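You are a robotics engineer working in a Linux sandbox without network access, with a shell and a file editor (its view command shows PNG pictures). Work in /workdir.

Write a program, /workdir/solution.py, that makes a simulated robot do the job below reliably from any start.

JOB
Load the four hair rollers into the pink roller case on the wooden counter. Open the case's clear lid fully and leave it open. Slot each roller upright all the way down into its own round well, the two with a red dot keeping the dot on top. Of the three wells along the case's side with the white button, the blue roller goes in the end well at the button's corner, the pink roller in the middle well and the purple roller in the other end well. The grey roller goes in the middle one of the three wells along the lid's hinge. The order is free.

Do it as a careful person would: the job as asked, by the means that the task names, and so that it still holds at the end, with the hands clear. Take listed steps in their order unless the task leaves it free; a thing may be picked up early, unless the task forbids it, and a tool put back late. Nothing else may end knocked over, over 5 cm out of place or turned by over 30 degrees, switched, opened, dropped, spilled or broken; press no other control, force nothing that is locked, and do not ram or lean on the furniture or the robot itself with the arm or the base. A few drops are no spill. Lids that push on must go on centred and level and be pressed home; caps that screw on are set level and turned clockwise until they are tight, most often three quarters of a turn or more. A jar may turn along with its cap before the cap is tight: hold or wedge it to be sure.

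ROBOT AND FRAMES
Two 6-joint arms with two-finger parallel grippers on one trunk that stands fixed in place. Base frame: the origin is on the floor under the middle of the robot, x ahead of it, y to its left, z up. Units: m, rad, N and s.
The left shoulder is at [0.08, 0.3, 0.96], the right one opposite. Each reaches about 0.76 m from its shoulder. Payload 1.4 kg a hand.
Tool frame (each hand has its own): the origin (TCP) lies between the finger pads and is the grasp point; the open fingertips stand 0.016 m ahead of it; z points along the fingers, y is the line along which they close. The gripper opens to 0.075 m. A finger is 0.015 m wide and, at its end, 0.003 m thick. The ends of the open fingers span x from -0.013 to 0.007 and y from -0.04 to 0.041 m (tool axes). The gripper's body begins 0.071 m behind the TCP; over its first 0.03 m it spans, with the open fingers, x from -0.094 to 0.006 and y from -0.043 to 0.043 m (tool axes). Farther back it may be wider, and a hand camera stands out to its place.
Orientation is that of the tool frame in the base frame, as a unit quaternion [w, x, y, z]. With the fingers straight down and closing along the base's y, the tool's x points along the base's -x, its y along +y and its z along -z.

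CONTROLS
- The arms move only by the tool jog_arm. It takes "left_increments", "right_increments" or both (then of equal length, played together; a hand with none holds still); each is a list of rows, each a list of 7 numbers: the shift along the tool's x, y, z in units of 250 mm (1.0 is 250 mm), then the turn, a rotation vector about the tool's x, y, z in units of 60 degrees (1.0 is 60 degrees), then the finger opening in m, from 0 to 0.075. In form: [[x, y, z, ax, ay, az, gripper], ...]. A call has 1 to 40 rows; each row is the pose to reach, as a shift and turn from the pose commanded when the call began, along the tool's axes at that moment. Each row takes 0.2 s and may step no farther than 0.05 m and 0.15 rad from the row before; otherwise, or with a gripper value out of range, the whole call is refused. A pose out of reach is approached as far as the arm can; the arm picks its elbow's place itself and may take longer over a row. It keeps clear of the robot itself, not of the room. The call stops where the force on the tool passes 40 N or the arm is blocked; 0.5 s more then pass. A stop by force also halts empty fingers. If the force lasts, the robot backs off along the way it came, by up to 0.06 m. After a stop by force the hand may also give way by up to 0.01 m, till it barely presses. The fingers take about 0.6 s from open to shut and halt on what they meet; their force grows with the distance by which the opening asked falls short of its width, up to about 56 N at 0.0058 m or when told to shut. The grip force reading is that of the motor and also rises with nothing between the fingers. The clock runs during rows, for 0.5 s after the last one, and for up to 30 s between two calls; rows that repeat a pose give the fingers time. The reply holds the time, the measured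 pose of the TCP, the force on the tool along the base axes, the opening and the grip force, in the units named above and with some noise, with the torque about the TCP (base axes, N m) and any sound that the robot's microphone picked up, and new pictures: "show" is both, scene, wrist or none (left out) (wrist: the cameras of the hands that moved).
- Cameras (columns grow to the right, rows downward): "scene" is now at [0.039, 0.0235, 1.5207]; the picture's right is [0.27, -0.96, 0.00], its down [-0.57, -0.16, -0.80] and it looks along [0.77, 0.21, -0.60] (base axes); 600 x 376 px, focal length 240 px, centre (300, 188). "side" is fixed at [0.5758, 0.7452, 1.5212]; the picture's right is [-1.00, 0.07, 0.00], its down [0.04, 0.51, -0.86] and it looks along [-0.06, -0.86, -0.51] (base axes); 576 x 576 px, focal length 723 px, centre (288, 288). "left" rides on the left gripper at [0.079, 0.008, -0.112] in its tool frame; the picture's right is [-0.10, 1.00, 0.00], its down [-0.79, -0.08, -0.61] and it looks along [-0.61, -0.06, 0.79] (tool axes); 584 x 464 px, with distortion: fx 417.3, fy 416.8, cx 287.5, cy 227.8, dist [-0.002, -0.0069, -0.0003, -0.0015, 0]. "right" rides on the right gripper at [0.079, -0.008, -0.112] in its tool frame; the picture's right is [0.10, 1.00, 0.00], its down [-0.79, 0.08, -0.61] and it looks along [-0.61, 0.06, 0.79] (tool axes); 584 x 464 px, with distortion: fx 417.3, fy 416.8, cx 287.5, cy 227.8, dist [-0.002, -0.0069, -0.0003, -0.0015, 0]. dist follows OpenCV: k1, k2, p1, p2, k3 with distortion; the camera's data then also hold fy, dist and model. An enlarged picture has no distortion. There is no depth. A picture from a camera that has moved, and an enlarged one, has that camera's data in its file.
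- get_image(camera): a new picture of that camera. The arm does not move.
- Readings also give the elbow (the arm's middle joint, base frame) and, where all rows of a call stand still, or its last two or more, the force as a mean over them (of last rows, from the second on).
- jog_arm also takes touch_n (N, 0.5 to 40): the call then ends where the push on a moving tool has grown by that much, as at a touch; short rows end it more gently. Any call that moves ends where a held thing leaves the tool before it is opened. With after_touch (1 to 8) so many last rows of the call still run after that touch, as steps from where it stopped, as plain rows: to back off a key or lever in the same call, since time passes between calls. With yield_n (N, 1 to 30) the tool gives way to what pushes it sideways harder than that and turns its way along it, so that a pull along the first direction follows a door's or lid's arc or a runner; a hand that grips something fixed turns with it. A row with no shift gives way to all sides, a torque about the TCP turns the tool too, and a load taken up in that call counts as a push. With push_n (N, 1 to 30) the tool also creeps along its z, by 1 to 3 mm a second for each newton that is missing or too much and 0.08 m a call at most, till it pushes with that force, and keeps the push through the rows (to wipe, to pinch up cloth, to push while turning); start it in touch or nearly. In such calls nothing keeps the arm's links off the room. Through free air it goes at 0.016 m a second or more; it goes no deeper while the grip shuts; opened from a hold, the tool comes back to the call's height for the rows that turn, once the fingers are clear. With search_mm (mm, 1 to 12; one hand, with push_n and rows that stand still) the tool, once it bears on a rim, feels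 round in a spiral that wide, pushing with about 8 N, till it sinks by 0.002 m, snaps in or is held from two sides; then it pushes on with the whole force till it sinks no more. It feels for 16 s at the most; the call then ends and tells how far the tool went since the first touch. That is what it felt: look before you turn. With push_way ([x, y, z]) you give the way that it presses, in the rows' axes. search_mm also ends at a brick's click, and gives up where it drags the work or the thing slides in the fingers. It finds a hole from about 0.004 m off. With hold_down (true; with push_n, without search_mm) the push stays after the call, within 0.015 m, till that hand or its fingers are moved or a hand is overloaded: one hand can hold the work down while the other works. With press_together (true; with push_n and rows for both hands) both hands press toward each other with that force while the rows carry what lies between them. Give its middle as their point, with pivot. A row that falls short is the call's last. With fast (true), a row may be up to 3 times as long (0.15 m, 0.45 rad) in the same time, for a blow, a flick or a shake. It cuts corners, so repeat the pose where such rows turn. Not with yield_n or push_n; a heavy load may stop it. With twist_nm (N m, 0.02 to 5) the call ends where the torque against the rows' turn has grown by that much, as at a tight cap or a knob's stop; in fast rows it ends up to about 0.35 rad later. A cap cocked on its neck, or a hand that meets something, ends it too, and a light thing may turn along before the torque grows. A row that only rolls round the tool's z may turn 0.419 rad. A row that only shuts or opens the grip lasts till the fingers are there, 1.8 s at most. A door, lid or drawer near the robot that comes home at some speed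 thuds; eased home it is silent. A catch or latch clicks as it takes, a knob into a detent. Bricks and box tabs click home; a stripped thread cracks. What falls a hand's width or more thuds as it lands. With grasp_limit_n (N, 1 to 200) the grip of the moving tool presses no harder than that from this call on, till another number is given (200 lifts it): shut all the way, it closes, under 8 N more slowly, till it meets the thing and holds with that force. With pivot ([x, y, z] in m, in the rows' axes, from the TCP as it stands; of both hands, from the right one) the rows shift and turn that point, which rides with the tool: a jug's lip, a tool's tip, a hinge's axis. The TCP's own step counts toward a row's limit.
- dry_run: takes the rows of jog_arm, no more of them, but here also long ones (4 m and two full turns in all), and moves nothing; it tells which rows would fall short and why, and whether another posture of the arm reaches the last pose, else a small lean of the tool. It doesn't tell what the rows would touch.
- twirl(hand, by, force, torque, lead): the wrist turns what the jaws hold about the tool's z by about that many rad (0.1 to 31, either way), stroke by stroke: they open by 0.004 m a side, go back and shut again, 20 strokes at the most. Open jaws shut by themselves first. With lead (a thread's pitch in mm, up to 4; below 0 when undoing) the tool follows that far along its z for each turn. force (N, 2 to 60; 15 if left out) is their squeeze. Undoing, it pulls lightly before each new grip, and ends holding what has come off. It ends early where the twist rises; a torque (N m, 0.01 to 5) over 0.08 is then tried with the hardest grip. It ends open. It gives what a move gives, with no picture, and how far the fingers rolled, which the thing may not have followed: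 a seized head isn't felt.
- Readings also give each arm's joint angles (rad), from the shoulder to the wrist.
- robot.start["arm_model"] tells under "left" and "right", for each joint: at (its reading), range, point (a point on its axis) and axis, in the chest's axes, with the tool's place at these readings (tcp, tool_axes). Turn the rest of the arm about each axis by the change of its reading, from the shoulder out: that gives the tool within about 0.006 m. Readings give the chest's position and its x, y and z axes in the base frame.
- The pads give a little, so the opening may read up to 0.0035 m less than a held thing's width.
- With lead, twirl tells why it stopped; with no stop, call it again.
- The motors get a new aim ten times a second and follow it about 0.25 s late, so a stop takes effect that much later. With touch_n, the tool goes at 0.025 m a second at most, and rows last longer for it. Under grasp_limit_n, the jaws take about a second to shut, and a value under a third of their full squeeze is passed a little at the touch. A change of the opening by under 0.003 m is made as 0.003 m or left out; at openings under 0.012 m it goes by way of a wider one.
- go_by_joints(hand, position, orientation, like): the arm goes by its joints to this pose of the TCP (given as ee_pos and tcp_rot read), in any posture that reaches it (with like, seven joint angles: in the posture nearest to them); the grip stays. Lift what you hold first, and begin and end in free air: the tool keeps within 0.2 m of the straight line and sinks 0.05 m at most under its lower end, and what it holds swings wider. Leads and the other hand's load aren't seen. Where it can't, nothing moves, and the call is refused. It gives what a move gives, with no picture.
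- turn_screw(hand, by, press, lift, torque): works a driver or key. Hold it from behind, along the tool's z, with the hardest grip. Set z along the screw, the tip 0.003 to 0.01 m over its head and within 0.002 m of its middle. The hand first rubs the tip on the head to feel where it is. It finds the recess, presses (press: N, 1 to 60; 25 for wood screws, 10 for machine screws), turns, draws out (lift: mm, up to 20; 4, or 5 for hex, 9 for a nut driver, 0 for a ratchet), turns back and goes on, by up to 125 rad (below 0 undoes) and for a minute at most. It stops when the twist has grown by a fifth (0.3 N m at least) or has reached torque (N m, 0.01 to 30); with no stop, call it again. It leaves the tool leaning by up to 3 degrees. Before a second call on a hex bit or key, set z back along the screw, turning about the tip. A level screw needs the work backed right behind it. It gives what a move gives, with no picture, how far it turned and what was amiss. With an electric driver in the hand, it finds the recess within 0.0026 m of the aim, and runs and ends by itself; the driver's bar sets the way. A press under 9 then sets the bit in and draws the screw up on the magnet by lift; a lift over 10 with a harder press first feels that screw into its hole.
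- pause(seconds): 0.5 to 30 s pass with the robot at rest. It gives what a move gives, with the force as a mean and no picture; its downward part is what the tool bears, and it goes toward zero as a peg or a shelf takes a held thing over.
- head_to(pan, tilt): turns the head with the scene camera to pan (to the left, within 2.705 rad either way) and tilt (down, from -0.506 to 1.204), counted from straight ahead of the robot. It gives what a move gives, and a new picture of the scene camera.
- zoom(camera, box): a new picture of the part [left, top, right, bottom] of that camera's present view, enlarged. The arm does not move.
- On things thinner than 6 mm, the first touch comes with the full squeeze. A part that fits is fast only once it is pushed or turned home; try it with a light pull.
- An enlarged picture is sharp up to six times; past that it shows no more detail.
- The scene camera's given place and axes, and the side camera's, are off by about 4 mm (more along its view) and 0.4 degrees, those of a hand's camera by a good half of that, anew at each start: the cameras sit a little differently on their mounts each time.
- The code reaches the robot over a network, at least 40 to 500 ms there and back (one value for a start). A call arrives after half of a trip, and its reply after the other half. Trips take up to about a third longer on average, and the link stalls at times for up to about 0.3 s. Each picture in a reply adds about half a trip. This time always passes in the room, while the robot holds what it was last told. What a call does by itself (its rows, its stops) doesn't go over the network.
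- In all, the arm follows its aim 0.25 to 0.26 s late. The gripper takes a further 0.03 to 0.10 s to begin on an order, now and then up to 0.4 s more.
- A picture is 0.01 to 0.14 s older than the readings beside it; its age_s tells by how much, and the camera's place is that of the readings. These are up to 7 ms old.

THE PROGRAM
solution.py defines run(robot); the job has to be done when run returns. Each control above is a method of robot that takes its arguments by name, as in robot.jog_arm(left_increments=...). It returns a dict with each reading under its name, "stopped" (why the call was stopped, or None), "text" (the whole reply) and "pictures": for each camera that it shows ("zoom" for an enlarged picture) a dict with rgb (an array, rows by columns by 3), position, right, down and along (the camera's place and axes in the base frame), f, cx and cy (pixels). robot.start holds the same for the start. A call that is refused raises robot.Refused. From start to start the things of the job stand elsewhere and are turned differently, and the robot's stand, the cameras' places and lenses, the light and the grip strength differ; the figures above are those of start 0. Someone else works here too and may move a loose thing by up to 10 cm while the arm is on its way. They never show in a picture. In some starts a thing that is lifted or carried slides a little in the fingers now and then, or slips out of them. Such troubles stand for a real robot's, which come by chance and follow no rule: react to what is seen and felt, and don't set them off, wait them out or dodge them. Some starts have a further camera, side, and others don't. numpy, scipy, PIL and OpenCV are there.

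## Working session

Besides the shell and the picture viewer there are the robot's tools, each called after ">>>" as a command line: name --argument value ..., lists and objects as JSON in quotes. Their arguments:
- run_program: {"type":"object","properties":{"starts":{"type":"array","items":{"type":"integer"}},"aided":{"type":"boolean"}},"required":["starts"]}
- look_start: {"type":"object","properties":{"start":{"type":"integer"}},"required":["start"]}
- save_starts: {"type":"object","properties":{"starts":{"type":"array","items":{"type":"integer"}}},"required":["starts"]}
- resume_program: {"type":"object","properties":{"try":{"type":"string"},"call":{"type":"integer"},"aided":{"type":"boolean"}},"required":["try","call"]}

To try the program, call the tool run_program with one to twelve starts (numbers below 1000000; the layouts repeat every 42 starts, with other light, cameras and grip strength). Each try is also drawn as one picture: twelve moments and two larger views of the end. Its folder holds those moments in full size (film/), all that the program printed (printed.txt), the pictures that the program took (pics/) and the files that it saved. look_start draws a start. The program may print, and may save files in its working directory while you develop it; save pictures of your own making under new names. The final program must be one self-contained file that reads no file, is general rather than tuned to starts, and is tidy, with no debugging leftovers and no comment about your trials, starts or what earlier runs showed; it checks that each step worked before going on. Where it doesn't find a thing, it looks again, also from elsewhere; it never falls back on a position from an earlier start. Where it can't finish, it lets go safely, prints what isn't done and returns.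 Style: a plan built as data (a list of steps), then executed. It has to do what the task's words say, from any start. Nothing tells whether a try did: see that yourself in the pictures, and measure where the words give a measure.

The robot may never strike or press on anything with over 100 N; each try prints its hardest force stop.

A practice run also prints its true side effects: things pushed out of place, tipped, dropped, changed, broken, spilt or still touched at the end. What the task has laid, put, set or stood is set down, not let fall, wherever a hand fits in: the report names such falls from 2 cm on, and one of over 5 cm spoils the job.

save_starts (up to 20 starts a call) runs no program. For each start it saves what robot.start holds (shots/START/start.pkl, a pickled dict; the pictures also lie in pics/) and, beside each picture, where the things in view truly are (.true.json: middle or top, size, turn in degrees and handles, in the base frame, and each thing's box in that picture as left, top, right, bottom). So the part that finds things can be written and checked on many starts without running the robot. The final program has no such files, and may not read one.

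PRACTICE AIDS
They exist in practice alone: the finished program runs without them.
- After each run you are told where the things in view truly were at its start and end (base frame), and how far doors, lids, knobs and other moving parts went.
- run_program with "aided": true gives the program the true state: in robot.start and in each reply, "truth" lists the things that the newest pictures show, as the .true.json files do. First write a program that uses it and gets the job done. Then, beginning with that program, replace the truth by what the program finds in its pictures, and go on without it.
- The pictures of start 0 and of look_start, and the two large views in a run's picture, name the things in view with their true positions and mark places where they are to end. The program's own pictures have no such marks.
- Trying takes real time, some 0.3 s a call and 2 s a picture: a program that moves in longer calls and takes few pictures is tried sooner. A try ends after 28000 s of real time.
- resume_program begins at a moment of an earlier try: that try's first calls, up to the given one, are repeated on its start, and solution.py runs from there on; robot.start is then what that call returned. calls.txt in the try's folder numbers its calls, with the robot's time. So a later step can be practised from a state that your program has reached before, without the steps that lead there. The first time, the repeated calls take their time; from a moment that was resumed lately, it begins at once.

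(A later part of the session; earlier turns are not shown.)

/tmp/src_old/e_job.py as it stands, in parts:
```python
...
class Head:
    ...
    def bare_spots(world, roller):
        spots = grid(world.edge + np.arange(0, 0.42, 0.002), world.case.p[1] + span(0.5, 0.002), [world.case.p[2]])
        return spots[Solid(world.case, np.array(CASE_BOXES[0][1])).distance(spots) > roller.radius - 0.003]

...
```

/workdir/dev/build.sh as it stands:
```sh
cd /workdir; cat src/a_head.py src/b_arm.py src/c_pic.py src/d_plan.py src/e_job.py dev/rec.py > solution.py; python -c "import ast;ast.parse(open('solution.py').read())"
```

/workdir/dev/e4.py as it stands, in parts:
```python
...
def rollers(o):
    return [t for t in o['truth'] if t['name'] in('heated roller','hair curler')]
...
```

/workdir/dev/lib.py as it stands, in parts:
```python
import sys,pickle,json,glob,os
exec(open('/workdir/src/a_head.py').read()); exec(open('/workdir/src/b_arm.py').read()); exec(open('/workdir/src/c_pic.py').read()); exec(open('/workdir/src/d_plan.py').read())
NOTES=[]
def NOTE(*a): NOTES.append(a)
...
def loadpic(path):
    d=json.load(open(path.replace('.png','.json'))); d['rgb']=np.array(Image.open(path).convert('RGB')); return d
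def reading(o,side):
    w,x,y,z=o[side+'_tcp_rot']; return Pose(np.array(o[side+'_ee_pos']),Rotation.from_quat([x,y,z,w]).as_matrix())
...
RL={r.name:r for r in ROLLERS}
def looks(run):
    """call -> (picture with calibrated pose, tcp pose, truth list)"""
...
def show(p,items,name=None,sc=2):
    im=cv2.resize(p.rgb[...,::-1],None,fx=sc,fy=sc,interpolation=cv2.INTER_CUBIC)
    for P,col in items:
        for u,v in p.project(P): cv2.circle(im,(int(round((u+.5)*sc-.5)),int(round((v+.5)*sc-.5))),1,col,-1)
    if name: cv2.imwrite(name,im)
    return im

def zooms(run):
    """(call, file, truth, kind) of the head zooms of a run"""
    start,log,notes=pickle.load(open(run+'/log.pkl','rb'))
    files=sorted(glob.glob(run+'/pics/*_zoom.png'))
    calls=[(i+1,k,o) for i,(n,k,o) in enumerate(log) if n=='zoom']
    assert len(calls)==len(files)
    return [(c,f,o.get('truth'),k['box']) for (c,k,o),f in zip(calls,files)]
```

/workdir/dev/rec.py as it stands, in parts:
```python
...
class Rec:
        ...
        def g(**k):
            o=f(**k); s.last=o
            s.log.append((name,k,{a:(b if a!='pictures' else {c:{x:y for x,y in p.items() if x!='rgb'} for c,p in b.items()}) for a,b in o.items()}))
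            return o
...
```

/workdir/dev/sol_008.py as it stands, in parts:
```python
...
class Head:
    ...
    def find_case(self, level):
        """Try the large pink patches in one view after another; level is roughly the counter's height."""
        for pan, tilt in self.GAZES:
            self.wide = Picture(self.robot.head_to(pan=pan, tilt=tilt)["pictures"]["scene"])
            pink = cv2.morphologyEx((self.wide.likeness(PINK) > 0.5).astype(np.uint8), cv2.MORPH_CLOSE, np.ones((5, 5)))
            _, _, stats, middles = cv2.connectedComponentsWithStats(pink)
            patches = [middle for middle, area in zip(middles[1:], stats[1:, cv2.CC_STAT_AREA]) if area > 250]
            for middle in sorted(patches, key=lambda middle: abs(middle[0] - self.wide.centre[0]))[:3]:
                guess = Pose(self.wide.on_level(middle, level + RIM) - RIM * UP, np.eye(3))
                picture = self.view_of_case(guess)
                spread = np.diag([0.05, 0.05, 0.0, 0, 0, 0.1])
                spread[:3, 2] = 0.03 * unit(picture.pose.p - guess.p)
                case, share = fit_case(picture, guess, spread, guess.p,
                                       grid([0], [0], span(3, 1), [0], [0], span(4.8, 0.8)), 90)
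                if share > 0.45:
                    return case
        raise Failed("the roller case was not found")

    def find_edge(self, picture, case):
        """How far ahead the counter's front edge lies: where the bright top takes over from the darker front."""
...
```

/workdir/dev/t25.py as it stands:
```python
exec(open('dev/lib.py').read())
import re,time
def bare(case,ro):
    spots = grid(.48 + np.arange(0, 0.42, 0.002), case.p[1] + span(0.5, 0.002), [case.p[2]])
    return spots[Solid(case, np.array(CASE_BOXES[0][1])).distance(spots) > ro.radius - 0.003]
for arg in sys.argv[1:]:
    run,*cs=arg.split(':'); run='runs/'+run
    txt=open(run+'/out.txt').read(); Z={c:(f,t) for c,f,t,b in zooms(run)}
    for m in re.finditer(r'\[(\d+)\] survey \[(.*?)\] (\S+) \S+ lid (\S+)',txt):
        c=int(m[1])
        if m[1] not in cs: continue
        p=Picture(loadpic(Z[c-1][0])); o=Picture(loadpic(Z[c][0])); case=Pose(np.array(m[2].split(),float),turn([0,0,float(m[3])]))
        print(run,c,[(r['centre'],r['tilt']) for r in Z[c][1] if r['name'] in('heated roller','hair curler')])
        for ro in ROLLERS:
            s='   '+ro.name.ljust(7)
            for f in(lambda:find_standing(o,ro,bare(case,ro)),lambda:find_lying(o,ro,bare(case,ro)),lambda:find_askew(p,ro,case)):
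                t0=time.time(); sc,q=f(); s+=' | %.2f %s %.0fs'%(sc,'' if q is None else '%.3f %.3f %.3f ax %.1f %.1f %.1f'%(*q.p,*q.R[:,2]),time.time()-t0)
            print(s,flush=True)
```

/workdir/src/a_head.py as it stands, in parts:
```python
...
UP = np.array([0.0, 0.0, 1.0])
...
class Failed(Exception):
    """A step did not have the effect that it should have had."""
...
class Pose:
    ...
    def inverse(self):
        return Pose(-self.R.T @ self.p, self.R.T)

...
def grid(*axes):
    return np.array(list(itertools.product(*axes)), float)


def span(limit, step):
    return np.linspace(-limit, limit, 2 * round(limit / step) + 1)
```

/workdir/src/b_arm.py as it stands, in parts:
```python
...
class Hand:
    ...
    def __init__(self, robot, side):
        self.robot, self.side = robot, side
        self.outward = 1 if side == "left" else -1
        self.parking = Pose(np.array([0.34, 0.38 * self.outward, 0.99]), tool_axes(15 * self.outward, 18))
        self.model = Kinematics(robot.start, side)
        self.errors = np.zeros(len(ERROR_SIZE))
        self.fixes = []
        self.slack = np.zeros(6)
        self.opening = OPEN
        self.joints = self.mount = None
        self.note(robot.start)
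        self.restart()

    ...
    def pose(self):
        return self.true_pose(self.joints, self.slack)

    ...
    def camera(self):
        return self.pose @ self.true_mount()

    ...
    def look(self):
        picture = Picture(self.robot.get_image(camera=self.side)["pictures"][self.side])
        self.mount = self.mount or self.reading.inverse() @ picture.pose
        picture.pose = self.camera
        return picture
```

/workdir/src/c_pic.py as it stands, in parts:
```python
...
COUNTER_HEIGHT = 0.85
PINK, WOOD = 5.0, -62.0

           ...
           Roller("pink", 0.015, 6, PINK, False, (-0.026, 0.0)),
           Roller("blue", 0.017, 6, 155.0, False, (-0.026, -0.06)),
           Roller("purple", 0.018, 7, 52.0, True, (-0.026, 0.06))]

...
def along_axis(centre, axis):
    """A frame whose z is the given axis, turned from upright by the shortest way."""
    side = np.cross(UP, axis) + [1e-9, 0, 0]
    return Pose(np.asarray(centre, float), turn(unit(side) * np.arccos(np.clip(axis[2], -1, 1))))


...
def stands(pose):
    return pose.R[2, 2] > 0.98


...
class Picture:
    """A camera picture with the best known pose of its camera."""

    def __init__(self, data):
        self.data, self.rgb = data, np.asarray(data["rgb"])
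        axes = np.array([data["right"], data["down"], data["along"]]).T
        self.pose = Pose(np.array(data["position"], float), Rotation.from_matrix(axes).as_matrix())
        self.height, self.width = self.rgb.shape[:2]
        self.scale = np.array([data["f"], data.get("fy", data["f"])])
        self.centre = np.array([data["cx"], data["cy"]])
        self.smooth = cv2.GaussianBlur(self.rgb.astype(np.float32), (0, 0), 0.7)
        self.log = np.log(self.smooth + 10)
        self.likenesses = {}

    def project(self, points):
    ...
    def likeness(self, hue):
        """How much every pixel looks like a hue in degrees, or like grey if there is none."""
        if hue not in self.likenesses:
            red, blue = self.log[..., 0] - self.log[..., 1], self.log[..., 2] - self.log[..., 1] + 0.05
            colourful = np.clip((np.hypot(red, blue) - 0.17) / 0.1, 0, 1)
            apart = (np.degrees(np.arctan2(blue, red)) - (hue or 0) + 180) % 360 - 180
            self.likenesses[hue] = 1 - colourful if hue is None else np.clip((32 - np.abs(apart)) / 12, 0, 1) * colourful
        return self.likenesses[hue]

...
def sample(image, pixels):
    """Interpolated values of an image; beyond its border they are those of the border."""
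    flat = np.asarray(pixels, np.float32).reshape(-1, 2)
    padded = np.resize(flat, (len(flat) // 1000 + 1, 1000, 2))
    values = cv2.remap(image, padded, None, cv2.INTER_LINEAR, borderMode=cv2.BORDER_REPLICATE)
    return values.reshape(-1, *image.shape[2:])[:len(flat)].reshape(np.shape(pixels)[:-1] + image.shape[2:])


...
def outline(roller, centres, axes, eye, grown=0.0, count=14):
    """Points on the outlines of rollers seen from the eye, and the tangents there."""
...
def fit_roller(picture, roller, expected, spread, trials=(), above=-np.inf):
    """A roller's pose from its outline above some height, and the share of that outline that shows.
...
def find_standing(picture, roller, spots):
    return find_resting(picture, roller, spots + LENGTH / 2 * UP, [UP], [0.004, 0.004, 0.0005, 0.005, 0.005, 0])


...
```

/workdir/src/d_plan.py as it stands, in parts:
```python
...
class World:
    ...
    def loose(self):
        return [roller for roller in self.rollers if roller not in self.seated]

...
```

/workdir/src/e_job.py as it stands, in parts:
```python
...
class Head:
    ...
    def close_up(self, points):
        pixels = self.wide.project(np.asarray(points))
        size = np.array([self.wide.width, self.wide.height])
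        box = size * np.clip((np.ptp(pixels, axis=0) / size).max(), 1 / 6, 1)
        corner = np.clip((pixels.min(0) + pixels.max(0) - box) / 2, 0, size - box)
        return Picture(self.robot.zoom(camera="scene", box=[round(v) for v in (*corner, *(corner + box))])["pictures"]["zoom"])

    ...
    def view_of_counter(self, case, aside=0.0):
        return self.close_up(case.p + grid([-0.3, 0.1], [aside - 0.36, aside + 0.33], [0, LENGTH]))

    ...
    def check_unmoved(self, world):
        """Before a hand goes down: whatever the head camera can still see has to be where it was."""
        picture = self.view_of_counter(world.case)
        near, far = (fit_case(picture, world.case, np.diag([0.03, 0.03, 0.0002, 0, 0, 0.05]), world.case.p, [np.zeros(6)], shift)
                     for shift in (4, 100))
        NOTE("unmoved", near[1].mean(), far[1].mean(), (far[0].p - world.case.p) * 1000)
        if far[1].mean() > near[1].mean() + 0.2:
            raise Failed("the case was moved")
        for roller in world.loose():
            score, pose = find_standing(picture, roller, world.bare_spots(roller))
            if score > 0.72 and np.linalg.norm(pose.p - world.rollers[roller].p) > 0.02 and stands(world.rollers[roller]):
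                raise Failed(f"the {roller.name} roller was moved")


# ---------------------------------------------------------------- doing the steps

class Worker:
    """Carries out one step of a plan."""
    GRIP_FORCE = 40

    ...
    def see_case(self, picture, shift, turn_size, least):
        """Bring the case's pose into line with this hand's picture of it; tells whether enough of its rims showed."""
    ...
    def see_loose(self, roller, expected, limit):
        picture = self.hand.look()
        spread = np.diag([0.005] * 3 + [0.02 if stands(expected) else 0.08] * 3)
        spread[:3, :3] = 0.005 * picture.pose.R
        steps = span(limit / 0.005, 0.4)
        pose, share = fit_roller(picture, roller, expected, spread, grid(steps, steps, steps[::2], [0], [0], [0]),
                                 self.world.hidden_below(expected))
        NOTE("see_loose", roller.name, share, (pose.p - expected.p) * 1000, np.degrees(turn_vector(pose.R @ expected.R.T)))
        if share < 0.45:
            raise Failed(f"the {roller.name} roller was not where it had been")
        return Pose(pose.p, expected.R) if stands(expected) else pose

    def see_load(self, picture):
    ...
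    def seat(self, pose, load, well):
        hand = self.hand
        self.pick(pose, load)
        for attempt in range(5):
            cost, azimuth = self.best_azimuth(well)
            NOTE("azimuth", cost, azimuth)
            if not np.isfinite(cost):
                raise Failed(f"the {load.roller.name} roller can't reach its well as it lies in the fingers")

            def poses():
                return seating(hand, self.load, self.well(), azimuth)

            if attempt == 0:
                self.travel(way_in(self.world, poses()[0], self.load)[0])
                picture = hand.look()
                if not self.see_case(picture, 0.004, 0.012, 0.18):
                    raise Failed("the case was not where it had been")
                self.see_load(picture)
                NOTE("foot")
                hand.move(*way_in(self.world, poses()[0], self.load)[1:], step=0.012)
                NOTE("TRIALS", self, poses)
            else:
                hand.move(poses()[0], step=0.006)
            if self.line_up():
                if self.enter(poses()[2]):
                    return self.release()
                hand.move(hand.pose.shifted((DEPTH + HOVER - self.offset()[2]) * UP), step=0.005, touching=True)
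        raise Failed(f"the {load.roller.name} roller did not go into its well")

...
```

>>> run_program --starts '[3]' --aided true

```text
start 3: the program ran to its end; ended at 519 s after 234 calls; force stops 0; side effects: none; picture: runs/016_start3/film.png
truly, at the start (base frame, m): heated roller set lid middle [0.689, -0.01, 0.938], turned to -0.0 degrees (shut 0.0, open 105.0); heated roller middle [0.52, 0.013, 0.88], turned 168.0 degrees; back middle roller well top [0.736, -0.01, 0.885], turned -90.0 degrees; heated roller middle [0.575, 0.15, 0.88], turned 70.0 degrees; front left roller well top [0.684, 0.05, 0.885], turned -90.0 degrees; hair curler middle [0.576, -0.049, 0.88], turned 133.0 degrees; front middle roller well top [0.684, -0.01, 0.885], turned -90.0 degrees; hair curler middle [0.529, -0.183, 0.88], turned 24.0 degrees; front right roller well top [0.684, -0.07, 0.885], turned -90.0 degrees; morning pill organiser Sunday lid middle [0.525, 0.347, 0.872], turned to -0.0 degrees (shut 0.0, open 115.0); morning pill organiser Saturday lid middle [0.524, 0.378, 0.872], turned to -0.0 degrees (shut 0.0, open 115.0); morning pill organiser Friday lid middle [0.523, 0.409, 0.872], turned to -0.0 degrees (shut 0.0, open 115.0); morning pill organiser Thursday lid middle [0.522, 0.44, 0.872], turned to -0.0 degrees (shut 0.0, open 115.0); morning pill organiser middle [0.525, 0.44, 0.86], turned -88.0 degrees; morning pill organiser Wednesday lid middle [0.521, 0.471, 0.872], turned to -0.0 degrees (shut 0.0, open 115.0); morning pill organiser Tuesday lid middle [0.52, 0.502, 0.872], turned to -0.0 degrees (shut 0.0, open 115.0)
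truly, at the end (base frame, m): heated roller set lid middle [0.772, -0.01, 1.046], turned to 105.0 degrees (shut 0.0, open 105.0); heated roller middle [0.52, 0.013, 0.88], turned 168.0 degrees; back middle roller well top [0.736, -0.01, 0.885], turned -90.0 degrees; heated roller middle [0.575, 0.15, 0.88], turned 70.0 degrees; front left roller well top [0.684, 0.05, 0.885], turned -90.0 degrees; hair curler middle [0.576, -0.049, 0.88], turned 133.0 degrees; front middle roller well top [0.684, -0.01, 0.885], turned -90.0 degrees; hair curler middle [0.529, -0.183, 0.88], turned 24.0 degrees; front right roller well top [0.684, -0.07, 0.885], turned -90.0 degrees; morning pill organiser Saturday lid middle [0.524, 0.378, 0.872], turned to -0.0 degrees (shut 0.0, open 115.0); morning pill organiser Sunday lid middle [0.525, 0.347, 0.872], turned to -0.0 degrees (shut 0.0, open 115.0); morning pill organiser Friday lid middle [0.523, 0.409, 0.872], turned to -0.0 degrees (shut 0.0, open 115.0); morning pill organiser Thursday lid middle [0.522, 0.44, 0.872], turned to -0.0 degrees (shut 0.0, open 115.0); morning pill organiser middle [0.525, 0.44, 0.86], turned -88.0 degrees; saline cap middle [0.61, 0.44, 0.972], turned -90.0 degrees; saline bottle middle [0.61, 0.44, 0.909], turned -90.0 degrees
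truly, parts that move: heated roller set lid turns from 0 (shut) to 105 (open) degrees: -0 at the start, -0 to 105 on the way, 105 at the end; morning pill organiser Sunday lid turns from 0 (shut) to 115 (open) degrees: -0 at the start, -0 to -0 on the way, -0 at the end; morning pill organiser Saturday lid turns from 0 (shut) to 115 (open) degrees: -0 at the start, -0 to -0 on the way, -0 at the end; morning pill organiser Friday lid turns from 0 (shut) to 115 (open) degrees: -0 at the start, -0 to -0 on the way, -0 at the end; morning pill organiser Thursday lid turns from 0 (shut) to 115 (open) degrees: -0 at the start, -0 to -0 on the way, -0 at the end; morning pill organiser Wednesday lid turns from 0 (shut) to 115 (open) degrees: -0 at the start, -0 to -0 on the way, -0 at the end; morning pill organiser Tuesday lid turns from 0 (shut) to 115 (open) degrees: -0 at the start, -0 to -0 on the way, -0 at the end; heated roller set power button slides from 0 (shut) to 3 (open) mm: -0 at the start, -0 to -0 on the way, -0 at the end
the grey roller was not where it had been
the grey roller was not where it had been
the grey roller was not where it had been
the grey roller was not where it had been
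the grey roller was not where it had been
the grey roller was not where it had been
the grey roller was not where it had been
the grey roller was not where it had been
the grey roller was not where it had been
the grey roller was not where it had been
the grey roller was not where it had been
the grey roller was not where it had been
the grey roller was not where it had been
the grey roller was not where it had been
the grey roller was not where it had been
Not done: the grey roller is not in its well; the pink roller is not in its well; the blue roller is not in its well; the purple roller is not in its well
```

```bash
cd /workdir && grep -v "swing\| fix \|errors" runs/016_start3/out.txt | cut -c1-140 | sed -n 1,44p; python - <<'E'
exec(open('dev/lib.py').read())
L=looks('runs/016_start3'); cs=sorted(L); print(cs)
ims=[]
for c in cs[9:11]:
    make,tcp,t,f=L[c]; p=make(); g=along_axis([.525,.024,.881],UP)
    ims.append(show(p,[(outline(RL['grey'],g.p,UP,p.pose.p)[0][0],(0,255,0))],sc=1))
cv2.imwrite('view/m.png',np.hstack(ims))
E
```

```text
[6] lid scores 0.753 0.473 
[6] survey [0.715 0.001 0.851] -0.008 0.972 lid 0.000 edge 0.485 
[7] close grey 0.808 [0.527 0.024 0.881] upright 0.857 fallen 0.495 
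[7] found grey 0.857 ([0.525 0.024 0.881] [-0.017 -0.013 1.000]) 
[8] close pink 0.856 [0.582 -0.038 0.881] upright 0.908 fallen 0.637 
[8] found pink 0.908 ([0.581 -0.038 0.881] [-0.005 -0.007 1.000]) 
[9] close blue 0.887 [0.535 -0.172 0.881] upright 0.966 fallen 0.586 
[9] found blue 0.966 ([0.534 -0.172 0.879] [-0.028 -0.000 1.000]) 
[10] close purple 0.976 [0.582 0.161 0.881] upright 0.967 fallen 0.744 
[10] found purple 0.967 ([0.581 0.161 0.882] [-0.009 -0.011 1.000]) 
[10] PLAN (calibrate:l calibrate:r) 
[10] STEP (calibrate:l) 
[22] lid scores 0.755 0.466 
[22] survey [0.715 0.001 0.851] -0.008 0.976 lid 0.000 edge 0.485 
[22] STEP (calibrate:r) 
[34] lid scores 0.755 0.462 
[34] survey [0.715 0.001 0.851] -0.008 0.958 lid 0.000 edge 0.485 
[34] PLAN (hook_lid:l push_lid:l seat:l:grey67 seat:r:blue55 seat:l:pink55 seat:l:purple52) 
[34] STEP (hook_lid:l) 
[36] unmoved 0.597 0.594 [-0.0 -59.7 0.0] 
[38] see_case 0.771 [-0.441 0.394 0.160] [0.014 -0.177 0.307] 
[54] lid scores 0.788 0.604 
[54] survey [0.715 0.001 0.851] -0.008 0.972 lid 72.5 edge 0.485 
[54] STEP (push_lid:l) 
[56] unmoved 0.760 0.760 [0.230 0.154 -0.022] 
[65] lid scores 0.835 0.584 
[65] survey [0.715 0.001 0.851] -0.008 0.986 lid 105.0 edge 0.485 
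[65] STEP (seat:l:grey67) 
[67] unmoved 0.986 0.986 [0.430 0.248 0.061] 
[69] see_loose grey 0.634 [-0.477 -0.608 0.114] [-0.547 0.305 -0.015] 
[72] see_loose grey 0.170 [-3.6 -4.9 2.3] [3.7 -4.8 -0.0] 
[72] FAILED the grey roller was not where it had been 
[76] lid scores 0.827 0.585 
[76] survey [0.715 0.001 0.851] -0.008 0.969 lid 105.0 edge 0.485 
[76] PLAN (seat:l:grey67 seat:r:blue55 seat:l:pink55 seat:l:purple52) 
[76] STEP (seat:l:grey67) 
[78] unmoved 0.976 0.976 [0.442 0.230 0.045] 
[80] see_loose grey 0.607 [-1.6 -0.6 0.1] [-0.612 0.341 -0.003] 
[83] see_loose grey 0.152 [-13.6 13.7 -3.9] [1.8 -1.7 0.0] 
[83] FAILED the grey roller was not where it had been 
[87] lid scores 0.833 0.588 
[87] survey [0.715 0.001 0.851] -0.008 0.976 lid 105.0 edge 0.485 
[87] PLAN (seat:l:grey67 seat:r:blue55 seat:l:pink55 seat:l:purple52) 
[87] STEP (seat:l:grey67) 
[12, 14, 16, 18, 24, 26, 28, 30, 38, 69, 72, 80, 83, 91, 96, 104, 107, 115, 118, 126, 129, 137, 140, 148, 151, 159, 163, 171, 174, 182, 186, 194, 197, 205, 208, 216, 219, 227, 230]
```

View /workdir/view/m.png

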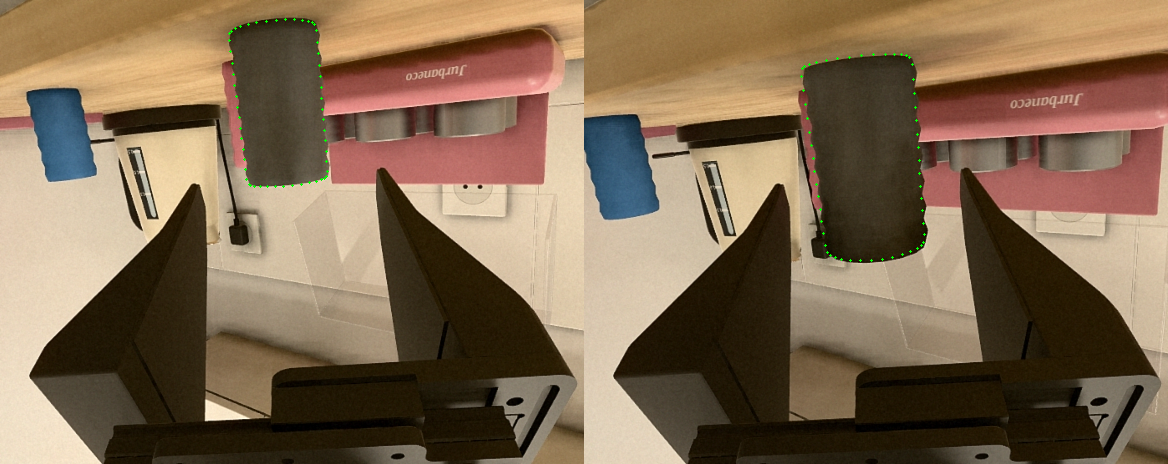

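```bash
cd /workdir && cat > dev/t26.py <<'E'
exec(open('dev/lib.py').read())
def ch(p): return np.stack([p.log[...,0]-p.log[...,1],p.log[...,2]-p.log[...,1]],-1)
def white(p):
    c=ch(p)[::4,::4].reshape(-1,2); g=p.smooth[::4,::4].reshape(-1,3)
    k=(np.hypot(c[:,0]-.03,c[:,1]+.07)<.2)&(g[:,1]>np.median(g[:,1]))&(g.max(1)<250)
    return np.median(c[k],0),k.mean()
for run in('016_start3','014_start2','013_start0','013_start1'):
    L=looks('runs/'+run); seen={}
    for c in sorted(L):
        make,tcp,t,f=L[c]
        for r in t:
            if r['name'] in('heated roller','hair curler') and np.linalg.norm(np.array(r['centre'])-tcp.p)<.07:
                p=make(); cen=np.array(r['centre']); P=cen+grid([0],span(.008,.004),span(.02,.005))
                px=p.project(P); v=sample(ch(p),px); m=np.median(v,0)
                name='grey' if r['name'][1]=='e' and m[1]<.1 else 'purple' if r['name'][1]=='e' else 'pink' if r['size'][0]<.032 else 'blue'
                w,fr=white(p); seen.setdefault((name,f[-9:-4]),[]).append(np.r_[m,w,fr,np.median(sample(p.smooth[...,1],px))])
        if len(seen)and sum(map(len,seen.values()))>90: break
    for k,v in seen.items():
        v=np.array(v); d=v[:,:2]-v[:,2:4]
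        print(run,k,len(v),'raw',np.median(v[:,:2],0).round(2),'white',np.median(v[:,2:4],0).round(2),'±',v[:,2:4].std(0).round(2),'frac %.2f'%v[:,4].min(),'diff',d.min(0).round(2),d.max(0).round(2),'g',v[:,5].min().round(),v[:,5].max().round())
E
python dev/t26.py
```

```text
016_start3 ('grey', '_left') 30 raw [ 0.14 -0.29] white [ 0.09 -0.15] ± [0. 0.] frac 0.25 diff [ 0.02 -0.19] [ 0.07 -0.09] g 48.0 73.0
014_start2 ('pink', 'right') 2 raw [0.5  0.04] white [ 0.06 -0.08] ± [0. 0.] frac 0.21 diff [0.42 0.12] [0.45 0.13] g 98.0 115.0
014_start2 ('blue', 'right') 7 raw [-0.68  0.34] white [ 0.06 -0.08] ± [0. 0.] frac 0.21 diff [-0.84  0.23] [0.5  0.45] g 39.0 78.0
014_start2 ('purple', '_left') 42 raw [0.53 0.54] white [ 0.05 -0.08] ± [0. 0.] frac 0.20 diff [0.36 0.57] [0.56 0.67] g 39.0 59.0
014_start2 ('grey', 'right') 22 raw [ 0.13 -0.12] white [ 0.06 -0.07] ± [0.   0.01] frac 0.17 diff [-0.   -0.09] [ 0.13 -0.  ] g 38.0 104.0
014_start2 ('purple', 'right') 2 raw [-0.35  0.26] white [ 0.06 -0.07] ± [0. 0.] frac 0.23 diff [-0.62  0.25] [-0.2   0.41] g 56.0 68.0
013_start0 ('grey', '_left') 28 raw [ 0.06 -0.17] white [ 0.04 -0.1 ] ± [0. 0.] frac 0.34 diff [-0.03 -0.14] [0.11 0.02] g 41.0 93.0
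013_start0 ('purple', '_left') 2 raw [0.59 0.67] white [ 0.04 -0.1 ] ± [0. 0.] frac 0.26 diff [0.52 0.75] [0.57 0.78] g 31.0 32.0
013_start0 ('blue', 'right') 18 raw [-0.73  0.33] white [ 0.05 -0.1 ] ± [0. 0.] frac 0.28 diff [-0.93  0.42] [-0.73  0.45] g 52.0 79.0
013_start0 ('pink', '_left') 7 raw [0.55 0.01] white [ 0.04 -0.1 ] ± [0. 0.] frac 0.25 diff [0.42 0.08] [0.55 0.13] g 61.0 98.0
013_start0 ('blue', '_left') 1 raw [-0.78  0.34] white [ 0.04 -0.1 ] ± [0. 0.] frac 0.34 diff [-0.82  0.44] [-0.82  0.44] g 62.0 62.0
013_start1 ('pink', 'right') 4 raw [0.54 0.03] white [ 0.06 -0.08] ± [0.01 0.  ] frac 0.22 diff [0.47 0.09] [0.5  0.12] g 83.0 90.0
013_start1 ('blue', 'right') 8 raw [-0.75  0.34] white [ 0.06 -0.07] ± [0. 0.] frac 0.24 diff [-0.85  0.4 ] [-0.72  0.42] g 54.0 82.0
013_start1 ('purple', '_left') 66 raw [0.54 0.61] white [ 0.04 -0.08] ± [0. 0.] frac 0.22 diff [0.41 0.65] [0.64 0.81] g 26.0 50.0
013_start1 ('grey', '_left') 13 raw [ 0.06 -0.16] white [ 0.04 -0.08] ± [0.   0.01] frac 0.37 diff [-0.01 -0.16] [0.15 0.  ] g 27.0 79.0
```

```bash
cd /workdir && python - <<'E'
s=open('src/c_pic.py').read()
s=s.replace('''    """A camera picture with the best known pose of its camera."""

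    def __init__(self, data):''','''    """A camera picture with the best known pose of its camera, and the tint that white things have in it."""

    def __init__(self, data, white=None):''')
s=s.replace('''        self.likenesses = {}
''','''        self.tint = self.log[..., ::2] - self.log[..., 1:2]
        if white is None:
            pale = (np.linalg.norm(self.tint - [0.03, -0.07], axis=-1) < 0.2) & (self.smooth.max(-1) < 250)
            white = np.median(self.tint[pale & (self.log[..., 1] >= np.median(self.log[pale, 1]))], 0)
        self.white, self.likenesses = white, {}
''')
a=s.index("            red, blue = self.log[..., 0]"); b=s.index("        return self.likenesses[hue]")
s=s[:a]+'''            red, blue = np.moveaxis(self.tint - self.white, -1, 0)
            colourful = np.clip((np.hypot(red - 0.02, blue + 0.04) - 0.16) / 0.09, 0, 1)
            apart = (np.degrees(np.arctan2(blue, red)) - (hue or 0) + 180) % 360 - 180
            self.likenesses[hue] = 1 - colourful if hue is None else np.clip((32 - np.abs(apart)) / 12, 0, 1) * colourful
'''+s[b:]
s=s.replace("PINK, WOOD = 5.0, -62.0","PINK, WOOD = 10.0, -61.0").replace("6, 155.0,","6, 152.0,").replace("7, 52.0,","7, 54.0,")
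open('src/c_pic.py','w').write(s)
s=open('src/b_arm.py').read()
s=s.replace("self.joints = self.mount = None","self.joints = self.mount = self.white = None")
s=s.replace('''["pictures"][self.side])
        self.mount = self.mount or self.reading.inverse() @ picture.pose
''','''["pictures"][self.side], self.white)
        self.mount, self.white = self.mount or self.reading.inverse() @ picture.pose, picture.white
''')
open('src/b_arm.py','w').write(s)
s=open('src/e_job.py').read()
s=s.replace('''        return Picture(self.robot.zoom(camera="scene", box=[round(v) for v in (*corner, *(corner + box))])["pictures"]["zoom"])''','''        reply = self.robot.zoom(camera="scene", box=[round(v) for v in (*corner, *(corner + box))])
        return Picture(reply["pictures"]["zoom"], self.wide.white)''')
s=s.replace('''        if share < 0.45:
            raise Failed(f"the {roller.name} roller was not where it had been")
        return Pose(pose.p, expected.R) if stands(expected) else pose
''','''        if share > 0.45:
            return Pose(pose.p, expected.R) if stands(expected) else pose
        self.head.check_stays(picture, self.world, roller, 0.55)
        return expected
''')
s=s.replace('''        for roller in world.loose():
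            score, pose = find_standing(picture, roller, world.bare_spots(roller))
            if score > 0.72 and np.linalg.norm(pose.p - world.rollers[roller].p) > 0.02 and stands(world.rollers[roller]):
                raise Failed(f"the {roller.name} roller was moved")
''','''        for roller in world.loose():
            self.check_stays(picture, world, roller, 0.72)

    @staticmethod
    def check_stays(picture, world, roller, least):
        known = world.rollers[roller]
        score, pose = (find_standing if stands(known) else find_lying)(picture, roller, world.bare_spots(roller))
        NOTE("stays", roller.name, score, pose and (pose.p - known.p) * 1000)
        if score > least and np.linalg.norm(pose.p - known.p) > 0.015:
            raise Failed(f"the {roller.name} roller was moved")
''')
s=s.replace('''                if not self.see_case(picture, 0.004, 0.012, 0.18):
                    raise Failed("the case was not where it had been")
                self.see_load''','''                if not self.see_case(picture, 0.004, 0.012, 0.25):
                    self.head.check_case(self.head.view_of_counter(self.case), self.world)
                self.see_load''')
s=s.replace('''        picture = self.view_of_counter(world.case)
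        near, far''','''        picture = self.view_of_counter(world.case)
        self.check_case(picture, world)
        for roller in world.loose():
            self.check_stays(picture, world, roller, 0.72)

    @staticmethod
    def check_case(picture, world):
        near, far''')
s=s.replace('''            raise Failed("the case was moved")
        for roller in world.loose():
            self.check_stays(picture, world, roller, 0.72)
''','''            raise Failed("the case was moved")
''')
open('src/e_job.py','w').write(s)
s=open('dev/lib.py').read()
s=s.replace("def zooms(run):","""def headwhite(run):
    return Picture(loadpic(sorted(glob.glob(run+'/pics/*_scene.png'))[1])).white
def zooms(run):""")
open('dev/lib.py','w').write(s)
s=open('dev/t25.py').read()
s=s.replace("p=Picture(loadpic(Z[c-1][0])); o=Picture(loadpic(Z[c][0]))","W=headwhite(run); p=Picture(loadpic(Z[c-1][0]),W); o=Picture(loadpic(Z[c][0]),W)")
open('dev/t25.py','w').write(s)
E
cat > dev/t27.py <<'E'
exec(open('dev/lib.py').read())
L=looks('runs/016_start3')
for c in (69,72,80,83):
    p=L[c][0](); e=along_axis([.525,.024,.881],UP); spread=np.diag([.005]*3+[.02]*3); spread[:3,:3]=.005*p.pose.R; st=span(1.6,.4)
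    q,sh=fit_roller(p,RL['grey'],e,spread,grid(st,st,st[::2],[0],[0],[0])); print(c,p.white,sh,(q.p-e.p)*1000)
E
python dev/t27.py; python dev/t25.py 013_start0:167:253 > /tmp/a.txt & python dev/t25.py 014_start2:60:245 016_start3:65; wait; cat /tmp/a.txt
```

```text
69 [ 0.089  -0.1407] 0.7589285714285714 [-0.0655  0.5869 -0.2935]
72 [ 0.0871 -0.1371] 0.625 [-1.0665  1.5884  0.8602]
80 [ 0.0899 -0.1371] 0.7321428571428571 [-0.5357  0.1935 -0.0914]
83 [ 0.0885 -0.1352] 0.6339285714285714 [-1.7199  1.3932  0.8134]
runs/014_start2 60 [([0.509, -0.004, 0.88], 0), ([0.573, 0.119, 0.88], 0), ([0.589, -0.193, 0.88], 0), ([0.651, -0.218, 0.88], 0)]
   grey    | 0.84 0.509 -0.003 0.875 ax 0.0 0.0 1.0 0s | 0.49 0.522 -0.003 0.863 ax 1.0 0.0 -0.0 1s | 0.00  0s
   pink    | 0.81 0.588 -0.193 0.875 ax 0.0 -0.0 1.0 0s | 0.74 0.603 -0.198 0.860 ax -0.9 0.3 -0.0 1s | 0.67 0.670 0.050 0.915 ax -0.7 0.0 0.7 2s
   blue    | 0.68 0.648 -0.218 0.875 ax -0.0 0.0 1.0 0s | 0.68 0.662 -0.223 0.862 ax -0.9 0.3 0.0 0s | 0.00  0s
   purple  | 0.99 0.574 0.119 0.875 ax -0.0 0.0 1.0 0s | 0.83 0.586 0.122 0.863 ax 1.0 0.2 -0.0 0s | 0.00  0s
runs/014_start2 245 [([0.509, -0.004, 0.88], 0), ([0.649, 0.062, 0.915], 0), ([0.589, -0.193, 0.88], 0), ([0.65, -0.062, 0.922], 75)]
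   grey    | 0.86 0.509 -0.004 0.875 ax -0.0 0.0 1.0 0s | 0.52 0.522 -0.003 0.863 ax 1.0 0.0 -0.0 1s | 0.00  0s
   pink    | 0.68 0.588 -0.193 0.875 ax -0.0 -0.0 1.0 0s | 0.57 0.773 -0.060 0.860 ax 0.0 1.0 -0.0 1s | 0.53 0.686 0.009 0.919 ax -0.7 -0.2 0.7 2s
   blue    | 0.00  0s | 0.00  0s | 0.88 0.652 -0.062 0.916 ax -0.9 -0.3 0.3 0s
   purple  | 0.00  0s | 0.00  0s | 0.95 0.646 0.061 0.913 ax -0.0 -0.0 1.0 0s
runs/016_start3 65 [([0.52, 0.013, 0.88], 0), ([0.575, 0.15, 0.88], 0), ([0.576, -0.049, 0.88], 0), ([0.529, -0.183, 0.88], 0)]
   grey    | 0.88 0.526 0.024 0.881 ax -0.0 -0.0 1.0 0s | 0.54 0.845 -0.488 0.869 ax 0.5 0.9 -0.0 1s | 0.00  0s
   pink    | 0.86 0.582 -0.038 0.881 ax 0.0 -0.0 1.0 0s | 0.75 0.597 -0.039 0.865 ax 1.0 -0.1 -0.0 1s | 0.64 0.676 0.062 0.921 ax -0.7 0.1 0.7 2s
   blue    | 0.91 0.535 -0.172 0.880 ax -0.0 -0.0 1.0 0s | 0.70 0.548 -0.176 0.868 ax -0.9 0.3 0.0 0s | 0.00  0s
   purple  | 0.98 0.582 0.161 0.881 ax -0.0 -0.0 1.0 0s | 0.85 0.594 0.165 0.869 ax 1.0 0.3 -0.0 0s | 0.00  0s
runs/013_start0 167 [([0.737, -0.011, 0.915], 0), ([0.592, 0.209, 0.868], 90), ([0.552, -0.036, 0.88], 0), ([0.536, -0.232, 0.88], 0)]
   grey    | 0.53 0.797 -0.008 0.878 ax -0.0 0.0 -1.0 0s | 0.61 0.805 -0.008 0.866 ax 1.0 0.0 0.0 1s | 0.96 0.735 -0.009 0.919 ax -0.1 0.0 1.0 0s
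   pink    | 0.77 0.556 -0.035 0.878 ax 0.0 0.0 1.0 0s | 0.62 0.572 -0.036 0.863 ax 1.0 -0.1 -0.0 1s | 0.64 0.712 0.054 0.923 ax -0.6 -0.6 0.5 2s
   blue    | 0.92 0.542 -0.232 0.878 ax -0.0 0.0 1.0 0s | 0.78 0.554 -0.237 0.865 ax -0.9 0.4 0.0 0s | 0.00  0s
   purple  | 0.40 0.578 0.212 0.878 ax 0.0 -0.0 -1.0 0s | 0.95 0.596 0.210 0.866 ax 0.7 0.7 -0.0 0s | 0.00  0s
runs/013_start0 253 [([0.737, -0.011, 0.915], 0), ([0.592, 0.209, 0.868], 90), ([0.685, -0.01, 0.915], 0), ([0.684, -0.072, 0.915], 0)]
   grey    | 0.52 0.825 -0.461 0.878 ax -0.0 -0.0 -1.0 0s | 0.55 0.805 -0.008 0.866 ax -1.0 -0.0 -0.0 1s | 0.97 0.734 -0.010 0.920 ax -0.1 0.0 1.0 0s
   pink    | 0.46 0.826 0.083 0.878 ax 0.0 -0.0 1.0 0s | 0.56 0.795 0.039 0.863 ax -0.3 1.0 -0.0 1s | 0.87 0.683 -0.009 0.918 ax 0.1 -0.0 1.0 2s
   blue    | 0.00  0s | 0.00  0s | 0.98 0.680 -0.070 0.920 ax -0.0 0.0 1.0 0s
   purple  | 0.40 0.578 0.212 0.878 ax 0.0 -0.0 -1.0 0s | 0.95 0.596 0.210 0.866 ax 0.7 0.7 -0.0 0s | 0.00  0s
```

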